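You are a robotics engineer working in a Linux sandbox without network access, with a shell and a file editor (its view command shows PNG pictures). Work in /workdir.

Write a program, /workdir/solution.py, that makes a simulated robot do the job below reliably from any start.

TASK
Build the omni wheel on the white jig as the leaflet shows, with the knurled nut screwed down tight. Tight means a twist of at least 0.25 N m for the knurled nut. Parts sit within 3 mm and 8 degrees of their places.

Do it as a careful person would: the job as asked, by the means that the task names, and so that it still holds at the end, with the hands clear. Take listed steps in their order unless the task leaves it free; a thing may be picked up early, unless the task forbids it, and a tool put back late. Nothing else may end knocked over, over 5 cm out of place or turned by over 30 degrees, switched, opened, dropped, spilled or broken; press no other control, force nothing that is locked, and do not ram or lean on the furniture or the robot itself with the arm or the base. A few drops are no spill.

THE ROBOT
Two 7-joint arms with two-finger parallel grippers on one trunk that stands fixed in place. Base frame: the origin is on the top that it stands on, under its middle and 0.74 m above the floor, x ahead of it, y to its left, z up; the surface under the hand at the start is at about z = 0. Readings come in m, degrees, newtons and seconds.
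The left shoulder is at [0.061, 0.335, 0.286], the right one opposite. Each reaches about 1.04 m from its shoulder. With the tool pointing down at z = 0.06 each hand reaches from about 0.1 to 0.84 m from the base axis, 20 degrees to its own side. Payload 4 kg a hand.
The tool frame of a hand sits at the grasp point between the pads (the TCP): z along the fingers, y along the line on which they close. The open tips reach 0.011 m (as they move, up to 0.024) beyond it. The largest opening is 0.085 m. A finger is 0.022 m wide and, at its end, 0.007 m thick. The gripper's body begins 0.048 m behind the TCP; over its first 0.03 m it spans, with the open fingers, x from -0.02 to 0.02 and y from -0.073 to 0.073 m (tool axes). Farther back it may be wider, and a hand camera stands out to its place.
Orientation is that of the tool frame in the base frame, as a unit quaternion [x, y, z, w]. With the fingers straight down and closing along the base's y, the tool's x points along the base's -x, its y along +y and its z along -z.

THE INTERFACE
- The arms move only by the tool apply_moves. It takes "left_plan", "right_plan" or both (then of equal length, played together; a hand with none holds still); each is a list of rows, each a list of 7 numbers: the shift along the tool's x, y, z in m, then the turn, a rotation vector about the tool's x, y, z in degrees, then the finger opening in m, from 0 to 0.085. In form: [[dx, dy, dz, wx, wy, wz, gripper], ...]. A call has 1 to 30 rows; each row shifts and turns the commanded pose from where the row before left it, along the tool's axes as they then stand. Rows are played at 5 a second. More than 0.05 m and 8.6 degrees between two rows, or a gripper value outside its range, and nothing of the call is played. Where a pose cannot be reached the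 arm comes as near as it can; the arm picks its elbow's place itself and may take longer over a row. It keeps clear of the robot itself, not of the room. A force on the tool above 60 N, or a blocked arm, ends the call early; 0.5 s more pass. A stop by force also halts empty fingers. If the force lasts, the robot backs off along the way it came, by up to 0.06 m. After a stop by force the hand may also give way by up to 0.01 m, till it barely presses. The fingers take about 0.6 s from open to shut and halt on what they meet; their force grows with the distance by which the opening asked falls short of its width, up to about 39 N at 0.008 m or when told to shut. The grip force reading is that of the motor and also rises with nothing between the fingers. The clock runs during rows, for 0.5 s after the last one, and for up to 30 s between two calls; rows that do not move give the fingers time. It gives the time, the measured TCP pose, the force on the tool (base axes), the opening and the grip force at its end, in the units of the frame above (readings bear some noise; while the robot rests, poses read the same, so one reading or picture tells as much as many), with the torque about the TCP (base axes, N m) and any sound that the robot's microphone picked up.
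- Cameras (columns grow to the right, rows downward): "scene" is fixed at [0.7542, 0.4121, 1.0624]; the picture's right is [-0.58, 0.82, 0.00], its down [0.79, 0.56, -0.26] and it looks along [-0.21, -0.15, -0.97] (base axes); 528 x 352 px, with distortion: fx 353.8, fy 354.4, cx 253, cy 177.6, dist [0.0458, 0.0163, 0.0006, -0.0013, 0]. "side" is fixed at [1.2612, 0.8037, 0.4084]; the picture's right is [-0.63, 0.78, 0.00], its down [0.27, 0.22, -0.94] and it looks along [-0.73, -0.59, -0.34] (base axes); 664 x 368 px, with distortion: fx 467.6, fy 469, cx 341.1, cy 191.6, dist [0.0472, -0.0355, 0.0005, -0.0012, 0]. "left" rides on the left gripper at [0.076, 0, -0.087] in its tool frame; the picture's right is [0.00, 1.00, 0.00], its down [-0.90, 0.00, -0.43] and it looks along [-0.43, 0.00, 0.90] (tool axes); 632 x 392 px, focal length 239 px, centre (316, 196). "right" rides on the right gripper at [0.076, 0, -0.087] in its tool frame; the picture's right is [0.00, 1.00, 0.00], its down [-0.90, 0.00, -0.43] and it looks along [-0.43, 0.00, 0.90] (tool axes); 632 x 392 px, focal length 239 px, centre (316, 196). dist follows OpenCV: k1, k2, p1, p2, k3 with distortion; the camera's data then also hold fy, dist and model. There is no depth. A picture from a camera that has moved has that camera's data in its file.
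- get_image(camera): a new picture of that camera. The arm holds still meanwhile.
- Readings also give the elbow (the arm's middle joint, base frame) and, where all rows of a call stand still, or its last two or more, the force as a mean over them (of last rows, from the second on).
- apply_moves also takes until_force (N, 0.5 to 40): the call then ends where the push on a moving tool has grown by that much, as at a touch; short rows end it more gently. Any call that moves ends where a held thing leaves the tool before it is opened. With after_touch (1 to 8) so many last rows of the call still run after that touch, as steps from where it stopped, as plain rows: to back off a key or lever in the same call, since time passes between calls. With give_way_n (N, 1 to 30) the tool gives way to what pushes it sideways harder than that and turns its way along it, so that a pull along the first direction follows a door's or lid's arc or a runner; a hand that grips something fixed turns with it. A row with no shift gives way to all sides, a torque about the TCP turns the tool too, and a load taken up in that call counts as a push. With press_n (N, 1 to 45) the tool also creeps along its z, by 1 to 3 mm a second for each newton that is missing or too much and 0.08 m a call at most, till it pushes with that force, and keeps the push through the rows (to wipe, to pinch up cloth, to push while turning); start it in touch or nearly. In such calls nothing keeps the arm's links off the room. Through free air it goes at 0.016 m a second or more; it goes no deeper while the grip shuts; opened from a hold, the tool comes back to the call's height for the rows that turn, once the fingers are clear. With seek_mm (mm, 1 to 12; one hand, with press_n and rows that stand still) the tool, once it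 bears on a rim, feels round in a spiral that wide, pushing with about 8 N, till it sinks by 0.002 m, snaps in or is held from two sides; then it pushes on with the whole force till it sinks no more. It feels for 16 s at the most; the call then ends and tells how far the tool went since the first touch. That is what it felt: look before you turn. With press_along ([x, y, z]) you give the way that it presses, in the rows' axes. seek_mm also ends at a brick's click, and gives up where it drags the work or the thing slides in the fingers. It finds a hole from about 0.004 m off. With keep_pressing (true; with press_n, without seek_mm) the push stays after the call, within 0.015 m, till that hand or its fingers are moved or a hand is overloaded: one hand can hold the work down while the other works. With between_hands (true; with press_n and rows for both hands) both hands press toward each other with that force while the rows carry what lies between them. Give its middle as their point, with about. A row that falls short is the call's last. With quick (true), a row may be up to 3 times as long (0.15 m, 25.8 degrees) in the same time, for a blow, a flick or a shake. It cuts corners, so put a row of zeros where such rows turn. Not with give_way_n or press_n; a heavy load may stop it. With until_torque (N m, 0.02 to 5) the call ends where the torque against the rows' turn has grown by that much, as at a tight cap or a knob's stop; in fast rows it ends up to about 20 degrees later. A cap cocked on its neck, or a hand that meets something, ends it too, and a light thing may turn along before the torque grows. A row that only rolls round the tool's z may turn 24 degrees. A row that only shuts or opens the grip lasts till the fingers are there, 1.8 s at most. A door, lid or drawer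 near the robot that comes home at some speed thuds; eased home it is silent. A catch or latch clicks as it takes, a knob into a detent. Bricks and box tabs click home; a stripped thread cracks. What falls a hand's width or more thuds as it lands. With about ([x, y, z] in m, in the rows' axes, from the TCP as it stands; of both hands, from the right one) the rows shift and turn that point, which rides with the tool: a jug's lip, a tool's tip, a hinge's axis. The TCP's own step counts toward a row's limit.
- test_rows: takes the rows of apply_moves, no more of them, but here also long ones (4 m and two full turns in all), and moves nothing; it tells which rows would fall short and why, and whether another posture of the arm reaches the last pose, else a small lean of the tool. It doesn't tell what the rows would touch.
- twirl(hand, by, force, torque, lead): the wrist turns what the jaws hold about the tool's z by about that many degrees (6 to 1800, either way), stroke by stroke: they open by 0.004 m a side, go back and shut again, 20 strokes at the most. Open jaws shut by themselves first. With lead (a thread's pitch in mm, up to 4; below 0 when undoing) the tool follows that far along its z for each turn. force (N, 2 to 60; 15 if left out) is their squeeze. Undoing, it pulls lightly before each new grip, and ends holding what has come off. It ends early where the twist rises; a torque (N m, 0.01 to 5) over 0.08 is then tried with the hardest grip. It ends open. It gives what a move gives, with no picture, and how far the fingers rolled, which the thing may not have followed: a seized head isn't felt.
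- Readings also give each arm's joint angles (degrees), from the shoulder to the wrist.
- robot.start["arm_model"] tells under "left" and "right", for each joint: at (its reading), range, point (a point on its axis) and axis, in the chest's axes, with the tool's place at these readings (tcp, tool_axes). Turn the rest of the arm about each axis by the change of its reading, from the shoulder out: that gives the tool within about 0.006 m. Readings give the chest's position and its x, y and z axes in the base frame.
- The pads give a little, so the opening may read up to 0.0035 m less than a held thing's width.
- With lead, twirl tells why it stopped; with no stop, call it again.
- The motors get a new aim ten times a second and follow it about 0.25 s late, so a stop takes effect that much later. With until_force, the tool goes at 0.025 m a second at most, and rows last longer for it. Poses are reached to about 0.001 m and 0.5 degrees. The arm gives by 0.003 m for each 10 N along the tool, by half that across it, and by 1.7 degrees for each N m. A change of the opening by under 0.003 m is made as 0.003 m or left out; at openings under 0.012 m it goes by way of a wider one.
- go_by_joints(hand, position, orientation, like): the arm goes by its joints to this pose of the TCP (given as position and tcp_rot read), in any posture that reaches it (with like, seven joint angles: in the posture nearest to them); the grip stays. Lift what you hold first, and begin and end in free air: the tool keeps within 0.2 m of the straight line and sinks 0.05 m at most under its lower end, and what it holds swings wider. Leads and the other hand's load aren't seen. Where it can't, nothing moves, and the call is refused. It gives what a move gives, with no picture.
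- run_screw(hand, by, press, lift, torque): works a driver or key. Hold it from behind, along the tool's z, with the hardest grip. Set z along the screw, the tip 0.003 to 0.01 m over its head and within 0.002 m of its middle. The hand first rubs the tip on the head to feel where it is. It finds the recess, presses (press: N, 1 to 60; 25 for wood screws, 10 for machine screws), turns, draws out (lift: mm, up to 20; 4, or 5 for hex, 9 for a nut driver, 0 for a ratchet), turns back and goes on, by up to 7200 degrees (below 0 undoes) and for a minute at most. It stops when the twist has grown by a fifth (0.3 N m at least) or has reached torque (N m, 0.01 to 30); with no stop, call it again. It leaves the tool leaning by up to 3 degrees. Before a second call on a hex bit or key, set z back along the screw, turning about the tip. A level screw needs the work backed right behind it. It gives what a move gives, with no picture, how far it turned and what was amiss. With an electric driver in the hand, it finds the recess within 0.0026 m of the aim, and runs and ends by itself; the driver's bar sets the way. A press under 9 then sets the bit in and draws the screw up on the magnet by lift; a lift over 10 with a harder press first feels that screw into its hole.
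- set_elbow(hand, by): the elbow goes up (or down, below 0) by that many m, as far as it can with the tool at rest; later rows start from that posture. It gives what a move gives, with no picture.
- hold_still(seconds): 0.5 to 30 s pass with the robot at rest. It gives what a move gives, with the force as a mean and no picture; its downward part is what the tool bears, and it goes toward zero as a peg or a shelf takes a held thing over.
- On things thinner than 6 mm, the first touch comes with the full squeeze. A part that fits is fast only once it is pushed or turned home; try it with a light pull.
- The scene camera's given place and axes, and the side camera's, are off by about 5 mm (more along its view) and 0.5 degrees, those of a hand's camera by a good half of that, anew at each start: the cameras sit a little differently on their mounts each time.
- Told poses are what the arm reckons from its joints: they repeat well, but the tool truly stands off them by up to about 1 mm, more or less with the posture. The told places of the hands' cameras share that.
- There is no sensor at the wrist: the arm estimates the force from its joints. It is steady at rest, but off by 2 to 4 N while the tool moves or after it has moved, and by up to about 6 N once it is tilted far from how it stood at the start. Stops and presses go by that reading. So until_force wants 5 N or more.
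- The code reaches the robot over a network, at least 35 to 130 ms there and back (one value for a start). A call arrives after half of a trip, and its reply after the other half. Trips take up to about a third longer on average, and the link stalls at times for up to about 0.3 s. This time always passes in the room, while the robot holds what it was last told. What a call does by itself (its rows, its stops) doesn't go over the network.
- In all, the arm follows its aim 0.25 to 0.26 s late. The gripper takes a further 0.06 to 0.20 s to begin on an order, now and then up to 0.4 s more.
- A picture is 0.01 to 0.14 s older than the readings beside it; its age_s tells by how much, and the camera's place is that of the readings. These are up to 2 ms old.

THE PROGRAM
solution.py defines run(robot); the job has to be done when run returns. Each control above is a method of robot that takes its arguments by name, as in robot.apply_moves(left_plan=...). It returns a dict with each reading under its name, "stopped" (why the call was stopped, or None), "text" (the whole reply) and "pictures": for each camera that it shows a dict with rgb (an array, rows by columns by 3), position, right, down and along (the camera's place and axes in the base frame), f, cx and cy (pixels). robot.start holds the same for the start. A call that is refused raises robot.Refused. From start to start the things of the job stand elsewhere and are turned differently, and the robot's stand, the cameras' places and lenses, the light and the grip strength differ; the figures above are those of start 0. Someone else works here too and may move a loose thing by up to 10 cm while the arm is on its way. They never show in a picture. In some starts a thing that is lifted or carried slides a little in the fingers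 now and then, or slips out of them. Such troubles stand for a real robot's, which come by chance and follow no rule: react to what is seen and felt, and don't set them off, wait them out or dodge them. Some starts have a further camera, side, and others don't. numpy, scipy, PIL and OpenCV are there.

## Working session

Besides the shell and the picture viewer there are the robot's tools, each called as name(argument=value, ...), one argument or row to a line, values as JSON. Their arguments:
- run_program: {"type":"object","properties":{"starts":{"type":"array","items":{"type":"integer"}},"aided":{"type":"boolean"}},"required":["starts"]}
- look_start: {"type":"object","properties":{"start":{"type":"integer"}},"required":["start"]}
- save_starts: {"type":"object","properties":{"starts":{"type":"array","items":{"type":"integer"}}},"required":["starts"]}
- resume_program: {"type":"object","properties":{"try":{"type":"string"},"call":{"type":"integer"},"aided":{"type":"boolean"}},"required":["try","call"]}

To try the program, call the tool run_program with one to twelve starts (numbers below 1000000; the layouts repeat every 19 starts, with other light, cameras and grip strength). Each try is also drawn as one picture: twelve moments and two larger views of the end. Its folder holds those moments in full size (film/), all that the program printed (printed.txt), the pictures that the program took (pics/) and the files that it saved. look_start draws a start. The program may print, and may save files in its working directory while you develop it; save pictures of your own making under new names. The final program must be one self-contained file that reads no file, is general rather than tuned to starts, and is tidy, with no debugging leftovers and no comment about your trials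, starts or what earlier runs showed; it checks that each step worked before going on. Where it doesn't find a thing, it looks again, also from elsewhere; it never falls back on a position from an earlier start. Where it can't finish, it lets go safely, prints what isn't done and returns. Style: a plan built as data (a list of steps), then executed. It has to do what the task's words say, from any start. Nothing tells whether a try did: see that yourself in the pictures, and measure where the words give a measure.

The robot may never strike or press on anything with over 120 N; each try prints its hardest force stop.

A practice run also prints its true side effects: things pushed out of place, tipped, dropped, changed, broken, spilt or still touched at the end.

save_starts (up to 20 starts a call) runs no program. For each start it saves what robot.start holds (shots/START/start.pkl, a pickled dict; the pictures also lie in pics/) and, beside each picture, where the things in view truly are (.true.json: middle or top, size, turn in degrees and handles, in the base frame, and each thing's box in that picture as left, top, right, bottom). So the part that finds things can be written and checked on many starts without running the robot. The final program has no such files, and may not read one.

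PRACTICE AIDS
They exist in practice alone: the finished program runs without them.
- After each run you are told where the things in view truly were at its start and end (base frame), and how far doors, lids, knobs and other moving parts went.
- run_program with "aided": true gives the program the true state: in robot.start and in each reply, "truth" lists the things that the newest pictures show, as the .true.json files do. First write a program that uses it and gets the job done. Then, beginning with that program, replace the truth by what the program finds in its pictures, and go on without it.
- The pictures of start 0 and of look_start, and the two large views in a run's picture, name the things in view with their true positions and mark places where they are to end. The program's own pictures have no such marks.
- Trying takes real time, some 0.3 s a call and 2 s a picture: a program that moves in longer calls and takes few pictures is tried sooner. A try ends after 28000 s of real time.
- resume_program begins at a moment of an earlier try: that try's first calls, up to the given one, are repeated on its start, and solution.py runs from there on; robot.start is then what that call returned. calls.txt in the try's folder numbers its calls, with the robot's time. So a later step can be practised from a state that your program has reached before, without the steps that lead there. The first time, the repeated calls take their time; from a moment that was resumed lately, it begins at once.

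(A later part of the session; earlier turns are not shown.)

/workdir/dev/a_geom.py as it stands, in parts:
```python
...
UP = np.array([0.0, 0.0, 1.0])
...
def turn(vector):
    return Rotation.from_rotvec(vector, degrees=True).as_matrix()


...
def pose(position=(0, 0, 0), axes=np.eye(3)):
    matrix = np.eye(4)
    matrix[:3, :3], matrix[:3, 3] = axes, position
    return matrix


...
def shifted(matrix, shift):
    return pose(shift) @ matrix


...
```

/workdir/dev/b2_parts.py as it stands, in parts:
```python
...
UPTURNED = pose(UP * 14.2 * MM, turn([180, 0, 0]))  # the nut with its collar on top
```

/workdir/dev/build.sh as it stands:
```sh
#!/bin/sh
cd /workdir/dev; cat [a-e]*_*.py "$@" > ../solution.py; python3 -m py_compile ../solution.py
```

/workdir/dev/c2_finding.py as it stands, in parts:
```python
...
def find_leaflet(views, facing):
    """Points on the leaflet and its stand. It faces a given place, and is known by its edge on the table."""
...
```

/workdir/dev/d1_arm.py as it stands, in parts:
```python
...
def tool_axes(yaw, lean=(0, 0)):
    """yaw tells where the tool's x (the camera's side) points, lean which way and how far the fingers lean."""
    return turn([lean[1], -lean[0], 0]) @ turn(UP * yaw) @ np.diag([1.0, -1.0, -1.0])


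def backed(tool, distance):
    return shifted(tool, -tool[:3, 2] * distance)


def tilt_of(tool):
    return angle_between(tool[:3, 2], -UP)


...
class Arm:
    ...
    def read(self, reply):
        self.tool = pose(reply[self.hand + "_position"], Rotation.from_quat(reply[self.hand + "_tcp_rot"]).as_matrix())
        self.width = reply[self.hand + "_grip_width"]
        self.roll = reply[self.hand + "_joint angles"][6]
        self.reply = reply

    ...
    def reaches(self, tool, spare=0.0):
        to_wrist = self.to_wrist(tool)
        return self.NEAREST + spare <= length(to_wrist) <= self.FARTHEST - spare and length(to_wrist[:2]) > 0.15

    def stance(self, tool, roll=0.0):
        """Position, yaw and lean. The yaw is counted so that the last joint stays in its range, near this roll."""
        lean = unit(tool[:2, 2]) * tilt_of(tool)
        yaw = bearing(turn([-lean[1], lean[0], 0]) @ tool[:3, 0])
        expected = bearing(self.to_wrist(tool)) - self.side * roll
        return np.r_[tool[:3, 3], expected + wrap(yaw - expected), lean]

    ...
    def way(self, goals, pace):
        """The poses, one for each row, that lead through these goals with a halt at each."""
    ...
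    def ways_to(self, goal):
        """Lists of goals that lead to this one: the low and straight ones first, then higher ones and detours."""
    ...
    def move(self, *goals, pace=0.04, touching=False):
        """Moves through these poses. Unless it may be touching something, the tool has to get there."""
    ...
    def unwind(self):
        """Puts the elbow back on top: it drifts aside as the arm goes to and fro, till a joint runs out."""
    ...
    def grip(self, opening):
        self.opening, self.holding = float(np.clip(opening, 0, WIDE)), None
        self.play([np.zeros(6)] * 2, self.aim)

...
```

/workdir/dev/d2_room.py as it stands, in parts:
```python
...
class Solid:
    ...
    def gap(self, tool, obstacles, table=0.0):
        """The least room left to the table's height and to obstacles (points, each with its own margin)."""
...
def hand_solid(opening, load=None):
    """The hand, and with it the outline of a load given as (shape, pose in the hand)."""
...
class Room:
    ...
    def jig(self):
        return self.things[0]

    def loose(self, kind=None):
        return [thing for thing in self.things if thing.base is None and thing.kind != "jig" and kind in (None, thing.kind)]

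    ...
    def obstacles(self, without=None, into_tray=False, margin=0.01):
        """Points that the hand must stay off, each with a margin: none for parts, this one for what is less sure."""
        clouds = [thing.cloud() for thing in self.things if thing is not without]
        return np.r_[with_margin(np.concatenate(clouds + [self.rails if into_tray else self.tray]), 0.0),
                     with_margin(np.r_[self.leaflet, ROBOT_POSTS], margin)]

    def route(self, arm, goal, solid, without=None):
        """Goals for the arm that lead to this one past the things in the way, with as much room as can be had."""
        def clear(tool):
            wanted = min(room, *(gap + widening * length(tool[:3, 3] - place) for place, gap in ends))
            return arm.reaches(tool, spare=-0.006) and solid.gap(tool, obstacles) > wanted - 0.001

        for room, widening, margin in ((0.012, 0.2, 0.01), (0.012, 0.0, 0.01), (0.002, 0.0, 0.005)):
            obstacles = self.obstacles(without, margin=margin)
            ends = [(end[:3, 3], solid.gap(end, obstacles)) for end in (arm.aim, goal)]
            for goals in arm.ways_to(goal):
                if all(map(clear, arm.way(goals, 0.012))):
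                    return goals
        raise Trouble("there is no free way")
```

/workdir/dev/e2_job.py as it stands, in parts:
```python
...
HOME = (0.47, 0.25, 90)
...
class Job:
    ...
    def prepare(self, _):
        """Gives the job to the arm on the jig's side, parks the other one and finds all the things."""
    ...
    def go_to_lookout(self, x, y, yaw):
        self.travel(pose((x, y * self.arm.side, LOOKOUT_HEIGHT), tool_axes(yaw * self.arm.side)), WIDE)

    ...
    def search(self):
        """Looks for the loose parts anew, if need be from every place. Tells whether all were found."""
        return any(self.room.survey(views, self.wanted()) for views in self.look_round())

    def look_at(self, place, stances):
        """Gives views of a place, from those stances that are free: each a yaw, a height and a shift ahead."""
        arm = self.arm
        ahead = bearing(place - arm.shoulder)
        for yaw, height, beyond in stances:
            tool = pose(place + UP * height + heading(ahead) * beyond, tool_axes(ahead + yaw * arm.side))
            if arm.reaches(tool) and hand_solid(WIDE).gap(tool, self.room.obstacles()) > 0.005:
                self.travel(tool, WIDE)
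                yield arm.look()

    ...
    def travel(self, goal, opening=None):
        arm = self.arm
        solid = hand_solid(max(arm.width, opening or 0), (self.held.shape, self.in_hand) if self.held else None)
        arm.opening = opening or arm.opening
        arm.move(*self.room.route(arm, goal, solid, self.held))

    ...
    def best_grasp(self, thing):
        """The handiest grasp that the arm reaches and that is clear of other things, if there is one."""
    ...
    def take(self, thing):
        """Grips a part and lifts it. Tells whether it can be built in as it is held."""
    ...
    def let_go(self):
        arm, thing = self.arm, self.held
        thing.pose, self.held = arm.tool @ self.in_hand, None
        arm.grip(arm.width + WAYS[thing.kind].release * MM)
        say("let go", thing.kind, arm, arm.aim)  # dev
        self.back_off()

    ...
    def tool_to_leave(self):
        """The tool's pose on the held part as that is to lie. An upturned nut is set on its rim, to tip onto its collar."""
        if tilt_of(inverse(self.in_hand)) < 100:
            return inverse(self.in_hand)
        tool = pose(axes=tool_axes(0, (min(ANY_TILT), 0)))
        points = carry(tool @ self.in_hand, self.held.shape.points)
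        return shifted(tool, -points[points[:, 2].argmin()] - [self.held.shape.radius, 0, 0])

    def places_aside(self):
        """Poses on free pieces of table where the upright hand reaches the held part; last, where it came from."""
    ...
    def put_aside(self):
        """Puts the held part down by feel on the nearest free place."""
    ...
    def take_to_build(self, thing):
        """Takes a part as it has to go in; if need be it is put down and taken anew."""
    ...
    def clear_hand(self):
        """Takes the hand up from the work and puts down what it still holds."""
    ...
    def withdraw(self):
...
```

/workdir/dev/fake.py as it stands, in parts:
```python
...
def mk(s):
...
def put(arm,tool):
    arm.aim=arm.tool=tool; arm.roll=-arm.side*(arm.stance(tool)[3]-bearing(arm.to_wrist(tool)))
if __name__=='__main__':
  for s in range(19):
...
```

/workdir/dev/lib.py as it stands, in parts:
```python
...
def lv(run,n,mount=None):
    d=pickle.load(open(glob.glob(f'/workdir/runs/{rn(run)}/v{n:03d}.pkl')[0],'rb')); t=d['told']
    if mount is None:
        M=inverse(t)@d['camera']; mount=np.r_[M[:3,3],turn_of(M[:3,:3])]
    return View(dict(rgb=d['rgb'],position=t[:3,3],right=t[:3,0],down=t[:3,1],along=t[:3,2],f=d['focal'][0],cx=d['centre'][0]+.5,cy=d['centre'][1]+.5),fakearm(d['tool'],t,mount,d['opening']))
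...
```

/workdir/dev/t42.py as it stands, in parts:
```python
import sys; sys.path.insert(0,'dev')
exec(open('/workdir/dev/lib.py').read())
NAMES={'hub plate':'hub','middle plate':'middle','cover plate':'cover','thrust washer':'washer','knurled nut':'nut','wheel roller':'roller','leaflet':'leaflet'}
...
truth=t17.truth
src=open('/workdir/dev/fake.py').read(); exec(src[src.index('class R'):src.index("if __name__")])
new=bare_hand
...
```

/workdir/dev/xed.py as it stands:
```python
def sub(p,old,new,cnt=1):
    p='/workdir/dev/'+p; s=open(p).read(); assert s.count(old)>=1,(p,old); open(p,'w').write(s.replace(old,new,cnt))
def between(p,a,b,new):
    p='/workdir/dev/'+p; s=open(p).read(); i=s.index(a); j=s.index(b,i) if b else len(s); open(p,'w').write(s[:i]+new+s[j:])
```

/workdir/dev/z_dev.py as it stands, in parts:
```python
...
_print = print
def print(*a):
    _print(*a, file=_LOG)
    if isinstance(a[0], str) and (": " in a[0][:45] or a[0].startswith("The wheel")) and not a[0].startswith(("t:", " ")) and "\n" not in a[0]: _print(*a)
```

```bash
cd /workdir; cat > dev/t43.py <<'E'
import sys; sys.path.insert(0,'dev')
exec(open('/workdir/dev/lib.py').read())
import t17
truth=t17.truth
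src=open('/workdir/dev/fake.py').read(); exec(src[src.index('class R'):src.index("if __name__")])
job=mk(13); arm=job.arm; room=job.room
V=[lv('031_start412',n) for n in (1,2,3)]
room.leaflet=find_leaflet(V,room.jig.place)
v=lv('031_start412',9); put(arm,v.tool); print(arm.stance(arm.aim).round(3))
nut=room.loose('nut')[0]; g=job.best_grasp(nut); goal=backed(g.tool,0.06); print(arm.stance(goal).round(3))
solid=hand_solid(0.085); ob=room.obstacles(None,margin=0.005)
print('ends',solid.gap(arm.aim,ob),solid.gap(goal,ob))
for goals in list(arm.ways_to(goal))[::6]:
    W=arm.way(goals,0.012); print([np.round(t[:3,3],2).tolist() for t in goals], round(min(solid.gap(t,ob) for t in W),4), all(arm.reaches(t,-0.006) for t in W))
E
python3 dev/t43.py; grep -c . runs/031_start412/calls.txt; sed -n 1,12p runs/031_start412/log.txt | cut -c1-100
```

```text
leaflet 0.866556704044342 [ 0.49  -0.051  0.   ] -174.00000000000003
[   0.506    0.199    0.1   -107.086   -0.277   -0.204]
[  0.771  -0.026   0.082 -63.     13.62  -26.73 ]
ends 0.03 -0.015167456123684583
[[0.77, -0.03, 0.08]] -0.0152 True
[[0.69, 0.15, 0.09], [0.77, -0.03, 0.08]] -0.0165 True
[[0.69, 0.15, 0.09], [0.77, -0.03, 0.08]] -0.0165 True
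[[0.69, 0.15, 0.1], [0.77, -0.03, 0.09], [0.77, -0.03, 0.08]] -0.016 True
[[0.54, -0.04, 0.09], [0.77, -0.03, 0.08]] -0.0281 True
[[0.51, 0.2, 0.21], [0.77, -0.03, 0.21], [0.77, -0.03, 0.08]] -0.0152 True
[[0.51, 0.2, 0.15], [0.69, 0.15, 0.15], [0.77, -0.03, 0.15], [0.77, -0.03, 0.08]] -0.0152 True
[[0.51, 0.2, 0.16], [0.59, 0.03, 0.16], [0.77, -0.03, 0.16], [0.77, -0.03, 0.08]] -0.0152 True
[[0.51, 0.2, 0.1], [0.74, 0.21, 0.1], [0.77, -0.03, 0.1], [0.77, -0.03, 0.08]] -0.0152 True
[[0.51, 0.2, 0.12], [0.54, -0.04, 0.12], [0.77, -0.03, 0.12], [0.77, -0.03, 0.08]] -0.0311 True
[[0.51, 0.2, 0.3], [0.77, -0.03, 0.3], [0.77, -0.03, 0.08]] -0.0152 False
[[0.51, 0.2, 0.24], [0.69, 0.15, 0.24], [0.77, -0.03, 0.24], [0.77, -0.03, 0.08]] -0.0152 True
[[0.51, 0.2, 0.26], [0.59, 0.03, 0.26], [0.77, -0.03, 0.26], [0.77, -0.03, 0.08]] -0.0152 True
[[0.51, 0.2, 0.19], [0.74, 0.21, 0.19], [0.77, -0.03, 0.19], [0.77, -0.03, 0.08]] -0.0152 True
[[0.51, 0.2, 0.3], [0.69, 0.15, 0.3], [0.77, -0.03, 0.3], [0.77, -0.03, 0.08]] -0.0152 False
[[0.51, 0.2, 0.24], [0.74, 0.21, 0.24], [0.77, -0.03, 0.24], [0.77, -0.03, 0.08]] -0.0152 True
[[0.51, 0.2, 0.34], [0.69, 0.15, 0.34], [0.77, -0.03, 0.34], [0.77, -0.03, 0.08]] -0.0152 False
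[[0.51, 0.2, 0.3], [0.74, 0.21, 0.3], [0.77, -0.03, 0.3], [0.77, -0.03, 0.08]] -0.0152 False
[[0.51, 0.2, 0.34], [0.74, 0.21, 0.34], [0.77, -0.03, 0.34], [0.77, -0.03, 0.08]] -0.0152 False
108
leaflet 0.8556772470474243 [ 0.49  -0.051  0.   ] -174.00000000000003
     id [('middle', 0.52), ('middle', 0.24)]
     id [('washer', 0.76), ('nut', 0.42)]
     id [('washer', 0.51), ('nut', 0.54)]
survey [] [('roller', 259, 175, 18, 0), ('roller', 259, 263, 18, -1), ('roller', 310, 174, 18, 1), (
  v4 calibrate jig [505.3 201.8   0.1] yaw 36.0 d [ 0.2  0.1  0.1 -0.2 -0.1  0. ] q 0.67 n 511
  v5 calibrate jig [505.  201.6   0.1] yaw 36.0 d [-0.1 -0.2  0.1 -0.2 -0.  -0. ] q 0.62 n 533
  v6 calibrate jig [505.  201.8  -0.1] yaw 35.9 d [-0.1 -0.  -0.1 -0.   0.1 -0.1] q 0.61 n 511
  v7 calibrate jig [504.8 201.8  -0.9] yaw 36.0 d [-0.3  0.  -0.9  0.1  0.1 -0. ] q 0.66 n 515
  v8 calibrate jig [505.3 202.1  -0.3] yaw 36.1 d [ 0.2  0.3 -0.3  0.   0.1  0.1] q 0.73 n 348
  v9 calibrate jig [504.9 201.8  -0.1] yaw 36.1 d [-0.2 -0.  -0.1  0.2  0.2  0.1] q 0.69 n 509
mount [ 1.33 -0.6   5.98  0.07  0.07 -0.28] [505.13 201.79   0.01] 36.0347318999328
```

```bash
cd /workdir/dev; cat > /tmp/e.py <<'E'
from xed import *
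sub('e2_job.py','''        arm = self.arm
        solid = hand_solid(max(arm.width, opening or 0), (self.held.shape, self.in_hand) if self.held else None)
        arm.opening = opening or arm.opening
''','''        arm = self.arm
        if opening and opening < arm.width - 0.005:
            arm.grip(opening)
        arm.opening = opening or arm.opening
        solid = hand_solid(max(arm.width, arm.opening), (self.held.shape, self.in_hand) if self.held else None)
''')
sub('d2_room.py','((0.012, 0.2, 0.01), (0.012, 0.0, 0.01), (0.002, 0.0, 0.005))','((0.012, 0.2, 0.01), (0.005, 0.2, 0.01), (0.002, 0.05, 0.005))')
E
PYTHONPATH=. python3 /tmp/e.py; cat > z_flip.py <<'E'

# ---- dev only: turns the nut upside down on purpose, forgets that, and takes it as for building
def run(robot):
    job = Job(robot); job.prepare(None); room = job.room; arm = job.arm
    for k in range(3):
        try:
            (nut,) = room.loose("nut")
            if job.best_grasp(nut).awkward: job.take(nut); job.put_aside()
            nut.pose = nut.pose @ UPTURNED
            Job.measure = lambda self, view, thing, *a: True
            print("FLIP on purpose"); job.take(nut); Job.measure = _M
            seat = next(job.places_aside()); tool = seat @ job.tool_to_leave()
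            job.travel(shifted(tool, UP * 0.04))
            arm.move(shifted(tool, UP * 0.03) @ pose(axes=turn([0, -17, 0]))); print("tilt", tilt_of(arm.tool))
            job.let_go()
            job.clear_hand(); job.go_to_lookout(*HOME); job.arm.unwind(); job.search()
            print("NOW RIGHT IT"); (nut,) = room.loose("nut")
            job.take_to_build(nut); print("HELD UPRIGHT"); _print("held upright", job.arm.reply["t"])
            job.put_aside()
            break
        except Trouble as t:
            print("trouble:", t); Job.measure = _M; job.clear_hand(); job.search()
    job.withdraw()
_M, _H = Job.measure, Job.measure_held
E
sh build.sh z_dev.py z_flip.py; cd ..; python3 - <<'E'
exec(open('/workdir/dev/lib.py').read())
print(tilt_of(pose(axes=tool_axes(0,(-45,0)))@pose(axes=turn([0,-17,0]))))
E
```

```text
62.000000000000014
```

run_program(
  starts=[412,402,407,420],
)

```text
start 412: the program ran to its end; ended at 136 s after 83 calls; force stops 0; side effects: none; picture: runs/032_start412/film.png
truly, at the start (base frame, m): hub plate middle [0.559, 0.294, 0.031], turned -67.0 degrees; middle plate middle [0.752, 0.318, 0.013], turned 147.0 degrees; cover plate middle [0.95, 0.169, 0.004], turned -29.0 degrees; thrust washer middle [0.542, 0.12, 0.004], turned 124.0 degrees; wheel roller middle [0.365, 0.259, 0.018], turned 180.0 degrees; wheel roller middle [0.312, 0.259, 0.018], turned 180.0 degrees; wheel roller middle [0.261, 0.259, 0.018], turned 180.0 degrees; wheel roller middle [0.208, 0.259, 0.018], turned 180.0 degrees; wheel roller middle [0.156, 0.259, 0.018], turned 180.0 degrees; wheel roller middle [0.365, 0.175, 0.018], turned 180.0 degrees; wheel roller middle [0.312, 0.175, 0.018], turned 180.0 degrees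; wheel roller middle [0.261, 0.175, 0.018], turned 180.0 degrees; wheel roller middle [0.208, 0.175, 0.018], turned 180.0 degrees; wheel roller middle [0.156, 0.175, 0.018], turned 180.0 degrees; knurled nut middle [0.788, -0.059, 0.007], turned 102.0 degrees; leaflet middle [0.494, -0.047, 0.133], turned -173.0 degrees
truly, at the end (base frame, m): hub plate middle [0.559, 0.294, 0.031], turned -67.0 degrees; middle plate middle [0.752, 0.318, 0.013], turned 147.0 degrees; cover plate middle [0.95, 0.169, 0.004], turned -29.0 degrees; thrust washer middle [0.542, 0.12, 0.004], turned 124.0 degrees; wheel roller middle [0.365, 0.259, 0.018], turned 180.0 degrees; wheel roller middle [0.312, 0.259, 0.018], turned 180.0 degrees; wheel roller middle [0.261, 0.259, 0.018], turned 180.0 degrees; wheel roller middle [0.208, 0.259, 0.018], turned 180.0 degrees; wheel roller middle [0.156, 0.259, 0.018], turned 180.0 degrees; wheel roller middle [0.365, 0.175, 0.018], turned 180.0 degrees; wheel roller middle [0.312, 0.175, 0.018], turned 180.0 degrees; wheel roller middle [0.261, 0.175, 0.018], turned 180.0 degrees; wheel roller middle [0.208, 0.175, 0.018], turned 180.0 degrees; wheel roller middle [0.156, 0.175, 0.018], turned 180.0 degrees; knurled nut middle [0.415, 0.355, 0.007], turned -70.0 degrees; leaflet middle [0.494, -0.047, 0.133], turned -173.0 degrees
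held upright 120.0

start 402: the program ran to its end; ended at 157 s after 92 calls; force stops 0; side effects: none; picture: runs/032_start402/film.png
truly, at the start (base frame, m): hub plate middle [0.237, -0.143, 0.031], turned 112.0 degrees; middle plate middle [0.488, -0.077, 0.013], turned -155.0 degrees; cover plate middle [0.252, -0.309, 0.004], turned -82.0 degrees; thrust washer middle [0.461, -0.293, 0.004], turned 56.0 degrees; wheel roller middle [0.636, -0.259, 0.018], turned 0.0 degrees; wheel roller middle [0.689, -0.259, 0.018], turned 0.0 degrees; wheel roller middle [0.74, -0.259, 0.018], turned 0.0 degrees; wheel roller middle [0.793, -0.259, 0.018], turned 0.0 degrees; wheel roller middle [0.845, -0.259, 0.018], turned 0.0 degrees; wheel roller middle [0.636, -0.175, 0.018], turned 0.0 degrees; wheel roller middle [0.689, -0.175, 0.018], turned 0.0 degrees; wheel roller middle [0.74, -0.175, 0.018], turned 0.0 degrees; wheel roller middle [0.793, -0.175, 0.018], turned 0.0 degrees; wheel roller middle [0.845, -0.175, 0.018], turned 0.0 degrees; knurled nut middle [0.077, -0.169, 0.007], turned -2.0 degrees; leaflet middle [0.514, 0.158, 0.133], turned -1.0 degrees
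truly, at the end (base frame, m): hub plate middle [0.237, -0.143, 0.031], turned 112.0 degrees; middle plate middle [0.419, -0.026, 0.013], turned -155.0 degrees; cover plate middle [0.252, -0.309, 0.004], turned -82.0 degrees; thrust washer middle [0.461, -0.293, 0.004], turned 56.0 degrees; wheel roller middle [0.636, -0.259, 0.018], turned 0.0 degrees; wheel roller middle [0.689, -0.259, 0.018], turned 0.0 degrees; wheel roller middle [0.74, -0.259, 0.018], turned 0.0 degrees; wheel roller middle [0.793, -0.259, 0.018], turned 0.0 degrees; wheel roller middle [0.845, -0.259, 0.018], turned 0.0 degrees; wheel roller middle [0.636, -0.175, 0.018], turned 0.0 degrees; wheel roller middle [0.689, -0.175, 0.018], turned 0.0 degrees; wheel roller middle [0.74, -0.175, 0.018], turned 0.0 degrees; wheel roller middle [0.793, -0.175, 0.018], turned 0.0 degrees; wheel roller middle [0.845, -0.175, 0.018], turned 0.0 degrees; knurled nut middle [0.233, -0.08, 0.014], turned -58.0 degrees; leaflet middle [0.514, 0.158, 0.133], turned -1.0 degrees

start 407: the program ran to its end; ended at 167 s after 100 calls; force stops 0; side effects: none; picture: runs/032_start407/film.png
truly, at the start (base frame, m): hub plate middle [0.666, 0.258, 0.031], turned 35.0 degrees; middle plate middle [0.538, 0.073, 0.013], turned 142.0 degrees; cover plate middle [0.913, 0.211, 0.004], turned -101.0 degrees; thrust washer middle [0.818, 0.07, 0.004], turned 13.0 degrees; wheel roller middle [0.365, 0.259, 0.018], turned 180.0 degrees; wheel roller middle [0.312, 0.259, 0.018], turned 180.0 degrees; wheel roller middle [0.261, 0.259, 0.018], turned 180.0 degrees; wheel roller middle [0.208, 0.259, 0.018], turned 180.0 degrees; wheel roller middle [0.156, 0.259, 0.018], turned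 180.0 degrees; wheel roller middle [0.365, 0.175, 0.018], turned 180.0 degrees; wheel roller middle [0.312, 0.175, 0.018], turned 180.0 degrees; wheel roller middle [0.261, 0.175, 0.018], turned 180.0 degrees; wheel roller middle [0.208, 0.175, 0.018], turned 180.0 degrees; wheel roller middle [0.156, 0.175, 0.018], turned 180.0 degrees; knurled nut middle [0.721, 0.081, 0.007], turned -114.0 degrees; leaflet middle [0.58, -0.179, 0.133], turned -168.0 degrees
truly, at the end (base frame, m): hub plate middle [0.666, 0.258, 0.031], turned 35.0 degrees; middle plate middle [0.539, 0.073, 0.013], turned 142.0 degrees; cover plate middle [0.913, 0.211, 0.004], turned -101.0 degrees; thrust washer middle [0.818, 0.07, 0.004], turned 13.0 degrees; wheel roller middle [0.365, 0.259, 0.018], turned 180.0 degrees; wheel roller middle [0.312, 0.259, 0.018], turned 180.0 degrees; wheel roller middle [0.261, 0.259, 0.018], turned 180.0 degrees; wheel roller middle [0.208, 0.259, 0.018], turned 180.0 degrees; wheel roller middle [0.156, 0.259, 0.018], turned 180.0 degrees; wheel roller middle [0.365, 0.175, 0.018], turned 180.0 degrees; wheel roller middle [0.312, 0.175, 0.018], turned 180.0 degrees; wheel roller middle [0.261, 0.175, 0.018], turned 180.0 degrees; wheel roller middle [0.208, 0.175, 0.018], turned 180.0 degrees; wheel roller middle [0.156, 0.175, 0.018], turned 180.0 degrees; knurled nut middle [0.49, 0.006, 0.018], turned -150.0 degrees; leaflet middle [0.58, -0.179, 0.133], turned -168.0 degrees

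start 420: the program crashed; ended at 99 s after 65 calls; force stops 0; side effects: none; picture: runs/032_start420/film.png
truly, at the start (base frame, m): hub plate middle [0.646, 0.263, 0.031], turned -103.0 degrees; middle plate middle [0.521, 0.053, 0.013], turned -45.0 degrees; cover plate middle [0.964, 0.194, 0.004], turned -64.0 degrees; thrust washer middle [0.757, 0.035, 0.004], turned -76.0 degrees; wheel roller middle [0.365, 0.259, 0.018], turned 180.0 degrees; wheel roller middle [0.312, 0.259, 0.018], turned 180.0 degrees; wheel roller middle [0.261, 0.259, 0.018], turned 180.0 degrees; wheel roller middle [0.208, 0.259, 0.018], turned 180.0 degrees; wheel roller middle [0.156, 0.259, 0.018], turned 180.0 degrees; wheel roller middle [0.365, 0.175, 0.018], turned 180.0 degrees; wheel roller middle [0.312, 0.175, 0.018], turned 180.0 degrees; wheel roller middle [0.261, 0.175, 0.018], turned 180.0 degrees; wheel roller middle [0.208, 0.175, 0.018], turned 180.0 degrees; wheel roller middle [0.156, 0.175, 0.018], turned 180.0 degrees; knurled nut middle [0.904, 0.069, 0.007], turned 93.0 degrees; leaflet middle [0.478, -0.182, 0.133], turned -172.0 degrees
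truly, at the end (base frame, m): hub plate middle [0.646, 0.263, 0.031], turned -103.0 degrees; middle plate middle [0.521, 0.053, 0.013], turned -45.0 degrees; cover plate middle [0.964, 0.194, 0.004], turned -64.0 degrees; thrust washer middle [0.757, 0.035, 0.004], turned -76.0 degrees; wheel roller middle [0.365, 0.259, 0.018], turned 180.0 degrees; wheel roller middle [0.312, 0.259, 0.018], turned 180.0 degrees; wheel roller middle [0.261, 0.259, 0.018], turned 180.0 degrees; wheel roller middle [0.208, 0.259, 0.018], turned 180.0 degrees; wheel roller middle [0.156, 0.259, 0.018], turned 180.0 degrees; wheel roller middle [0.365, 0.175, 0.018], turned 180.0 degrees; wheel roller middle [0.312, 0.175, 0.018], turned 180.0 degrees; wheel roller middle [0.261, 0.175, 0.018], turned 180.0 degrees; wheel roller middle [0.208, 0.175, 0.018], turned 180.0 degrees; wheel roller middle [0.156, 0.175, 0.018], turned 180.0 degrees; knurled nut middle [0.537, 0.323, 0.007], turned 110.0 degrees; leaflet middle [0.478, -0.182, 0.133], turned -172.0 degrees
Traceback (most recent call last):
  File "solution.py", line 1505, in run
    arm.move(shifted(tool, UP * 0.03) @ pose(axes=turn([0, -17, 0]))); print("tilt", tilt_of(arm.tool))
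    ~~~~~~~~^^^^^^^^^^^^^^^^^^^^^^^^^^^^^^^^^^^^^^^^^^^^^^^^^^^^^^^^^
  File "solution.py", line 681, in move
    raise Trouble("the hand didn't get where it was sent")
<run_path>.Trouble: the hand didn't get where it was sent

During handling of the above exception, another exception occurred:

Traceback (most recent call last):
  File "solution.py", line 1513, in run
    print("trouble:", t); Job.measure = _M; job.clear_hand(); job.search()
                                            ~~~~~~~~~~~~~~^^
  File "solution.py", line 1400, in clear_hand
    self.put_aside()
    ~~~~~~~~~~~~~~^^
  File "solution.py", line 1274, in put_aside
    self.let_go()
    ~~~~~~~~~~~^^
  File "solution.py", line 1240, in let_go
    self.back_off()
    ~~~~~~~~~~~~~^^
  File "solution.py", line 1244, in back_off
    self.arm.move(backed(self.arm.aim, 0.04), pace=0.02)
    ~~~~~~~~~~~~~^^^^^^^^^^^^^^^^^^^^^^^^^^^^^^^^^^^^^^^
  File "solution.py", line 681, in move
    raise Trouble("the hand didn't get where it was sent")
<run_path>.Trouble: the hand didn't get where it was sent
```

```bash
cd /workdir; ls; ls dev; wc -l dev/[a-e]*_*.py; for s in 412 402; do echo "=== $s"; sed -n '/^mount/,$p' runs/032_start$s/log.txt | grep -v "down 0.008\|lower [73] \| id \|^leaflet\|wide" | cut -c1-175 | head -90; done
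```

```text
__pycache__
dev
dev_bak_0500
dev_bak_0720
m_scene.png
pics
runs
shots
solution.py
start0
t.png
t0.png
t1.png
a_geom.py
b1_shapes.py
b2_parts.py
ba.py
ba2.py
build.sh
c1_vision.py
c2_finding.py
c6.npy
c6b.npy
c6c.npy
chk.py
d1_arm.py
d2_room.py
e1_grips.py
e2_job.py
fake.py
lib.py
old
p6.pkl
t1.py
t10.py
t11.py
t12.py
t13.py
t14.py
t15.py
t16.py
t17.py
t18.py
t19.py
t2.py
t20.py
t21.py
t22.py
t23.py
t24.py
t25.py
t26.py
t27.py
t28.py
t29.py
t3.py
t30.py
t31.py
t32.py
t33.py
t34.py
t35.py
t36.py
t37.py
t38.py
t39.py
t4.py
t40.py
t41.py
t42.py
t43.py
t5.py
t6.py
t7.py
t8.py
t9.py
xed.py
z_cal.py
z_data.py
z_dev.py
z_drop.py
z_flip.py
z_probe.py
z_truth.py
  102 dev/a_geom.py
   86 dev/b1_shapes.py
   20 dev/b2_parts.py
  210 dev/c1_vision.py
  154 dev/c2_finding.py
  137 dev/d1_arm.py
  191 dev/d2_room.py
  102 dev/e1_grips.py
  464 dev/e2_job.py
 1466 total
=== 412
mount [ 2.   -0.31  6.1   0.17 -0.14 -0.3 ] [505.11 201.81   0.  ] 36.002253771499795
survey [] [('roller', 260, 175, 18, -1), ('roller', 260, 259, 18, -2), ('roller', 311, 175, 18, 2), ('roller', 207, 259, 18, -1), ('roller', 311, 259, 18, 2), ('roller', 363, 
  v10 measure nut [788.5 -59.3   0. ] yaw 0.0 d [ 1.2 -0.5  0.   0.   0.   0. ] q 0.54 n 146
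    down 0.0  err [0.2 0.1 1. ] F [0.6, 0.5, -2.0] w 0.0532 g 0.0 t 48.1 
    gripped nut (36, 1) err [-0.   0.1  0.8] F [0.5, 0.7, -1.4] w 0.0381 g 27.2 t 49.4 [ 11  80 -26  29  -8  54  66]
  v11 held nut [700.1 114.9  41.4] yaw 9.6 d [ 1.1  0.  -1.3  0.1  1.1  0.1] q 0.58 n 109
    lower 0  err [ 0.3 -0.3  1.3] F [1.7, 0.6, -0.3] w 0.0381 g 26.3 t 60.9 
    let go nut  err [-0.5  0.4 -0. ] F [2.4, 1.0, -1.2] w 0.0481 g 0.1 t 62.1 [-11  62 -30  79 -13  27  76]
FLIP on purpose
    down 0.0  err [ 0.1  0.  -0. ] F [2.1, 1.2, -2.2] w 0.054 g 0.1 t 69.9 
    gripped nut (63, 2) err [ 0.1  0.  -0.2] F [2.3, 1.6, -1.4] w 0.0375 g 26.7 t 71.3 [-35  87 -60  86 -12  15 104]
tilt 61.970174394669016
    let go nut  err [ 0.1 -0.1  0.1] F [0.0, 0.7, 0.1] w 0.0481 g 0.0 t 83.1 [24 64 10 86 16 87 19]
survey [] [('roller', 311, 175, 18, 2), ('roller', 260, 175, 18, -2), ('roller', 207, 175, 18, 2), ('roller', 364, 259, 18, 0), ('roller', 364, 174, 18, 0), ('nut', 420, 359, 
NOW RIGHT IT
  v15 measure nut [420.9 359.2   0. ] yaw 0.0 d [ 1.  -0.1  0.   0.   0.   0. ] q 0.48 n 138
    down 0.0  err [1.  0.3 0.3] F [0.6, -0.2, 0.5] w 0.054 g 0.1 t 116.2 
    gripped nut (0, 0) err [0.9 0.4 0.3] F [-0.3, 1.2, -0.2] w 0.0375 g 26.6 t 117.6 [ -4  35   1 122  -2  22 -83]
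  v16 heldU nut [422.5 361.5  58.2] yaw -0.0 d [ 1.8  1.5 -3.8  0.1 -5.9 -0. ] q 0.35 n 174
  v16 held nut [422.4 358.3  39.9] yaw 0.0 d [-0.6  1.3  0.4  0.1 -0.6 -0. ] q 0.57 n 101
HELD UPRIGHT
  v17 held nut [416.7 354.5  39.6] yaw -0.5 d [-0.5  1.4  0.4  0.2 -0.6 -0. ] q 0.57 n 101
    lower 0  err [ 0.  -0.7  0.2] F [0.1, -0.1, -0.6] w 0.0375 g 27.0 t 127.3 
    let go nut  err [ 0.  -0.3 -0.2] F [-0.3, -0.2, 0.3] w 0.0481 g 0.1 t 128.5 [ -3  35   2 124  -2  21 -83]
=== 402
mount [-4.42 -3.74 -1.72  0.09 -0.18  0.33] [ 494.97 -201.46    0.  ] 0.047918268684162796
survey [] [('nut', 77, -169, 0, 0), ('washer', 462, -293, 0, 0), ('roller', 740, -174, 18, 178), ('roller', 792, -174, 18, 178), ('cover', 252, -307, 0, 62), ('roller', 635, -
  v10 measure nut [  77.1 -169.1    0. ] yaw 0.0 d [-0.3  0.   0.   0.   0.   0. ] q 0.53 n 147
    down 0.0  err [0.5 0.4 0.7] F [-0.2, 1.1, 1.1] w 0.0541 g 0.1 t 44.8 
    gripped nut (15, 1) err [0.6 0.2 0.6] F [0.0, 0.9, 1.3] w 0.037 g 33.9 t 46.0 [ 75  32  -7 144   6  19 -12]
  v11 held nut [145.8 -65.5  39.7] yaw -11.9 d [-0.5  0.4  0.5 -0.1  0.2  0.1] q 0.63 n 110
    lower 0  err [ 0.2 -0.1  0.2] F [-1.7, -0.6, 0.0] w 0.037 g 34.0 t 55.7 
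    let go nut  err [ 0.2  0.  -0.3] F [-1.0, 0.3, 0.8] w 0.0472 g 0.1 t 56.9 [ 67  37  -4 122   1  36  -8]
FLIP on purpose
    down 0.0  err [0.4 0.3 0.4] F [-1.3, 0.6, -0.3] w 0.0541 g 0.2 t 65.9 
    gripped nut (39, 26) err [0.6 0.2 0.4] F [-1.4, 0.9, -0.7] w 0.038 g 34.4 t 67.3 [ -3  58 -46 139   8   7 100]
tilt 62.216010305947336
    let go nut  err [0.1 0.1 0.1] F [1.2, 0.7, 0.1] w 0.0479 g 0.0 t 77.9 [94 62  0 92 32 84 15]
survey [] [('washer', 462, -293, 0, 0), ('roller', 739, -174, 18, 178), ('roller', 688, -174, 18, 177), ('cover', 252, -307, 0, 62), ('roller', 792, -174, 18, 178), ('roller',
NOW RIGHT IT
  v15 measure nut [240.7 -85.3  18.2] yaw -123.9 d [ 1.8  4.3 -0.1 -1.9 -0.  -3.9] q 0.28 n 188
      ODD tilt 88
      rejected
trouble: the nut isn't where it was
survey [] [('washer', 462, -293, 0, 0), ('roller', 689, -175, 18, 178), ('roller', 740, -174, 18, 4), ('roller', 793, -175, 18, 178), ('roller', 636, -175, 18, 4), ('cover', 2
FLIP on purpose
trouble: the nut can't be reached
survey [] [('washer', 461, -294, 0, 0), ('roller', 688, -174, 18, 178), ('roller', 740, -174, 18, 3), ('roller', 635, -174, 18, 3), ('roller', 688, -260, 18, 2), ('roller', 79
FLIP on purpose
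trouble: the nut can't be reached
survey [] [('washer', 461, -294, 0, 0), ('roller', 688, -173, 18, 3), ('roller', 740, -173, 18, 178), ('roller', 635, -174, 18, 3), ('roller', 635, -259, 18, -2), ('roller', 7
```

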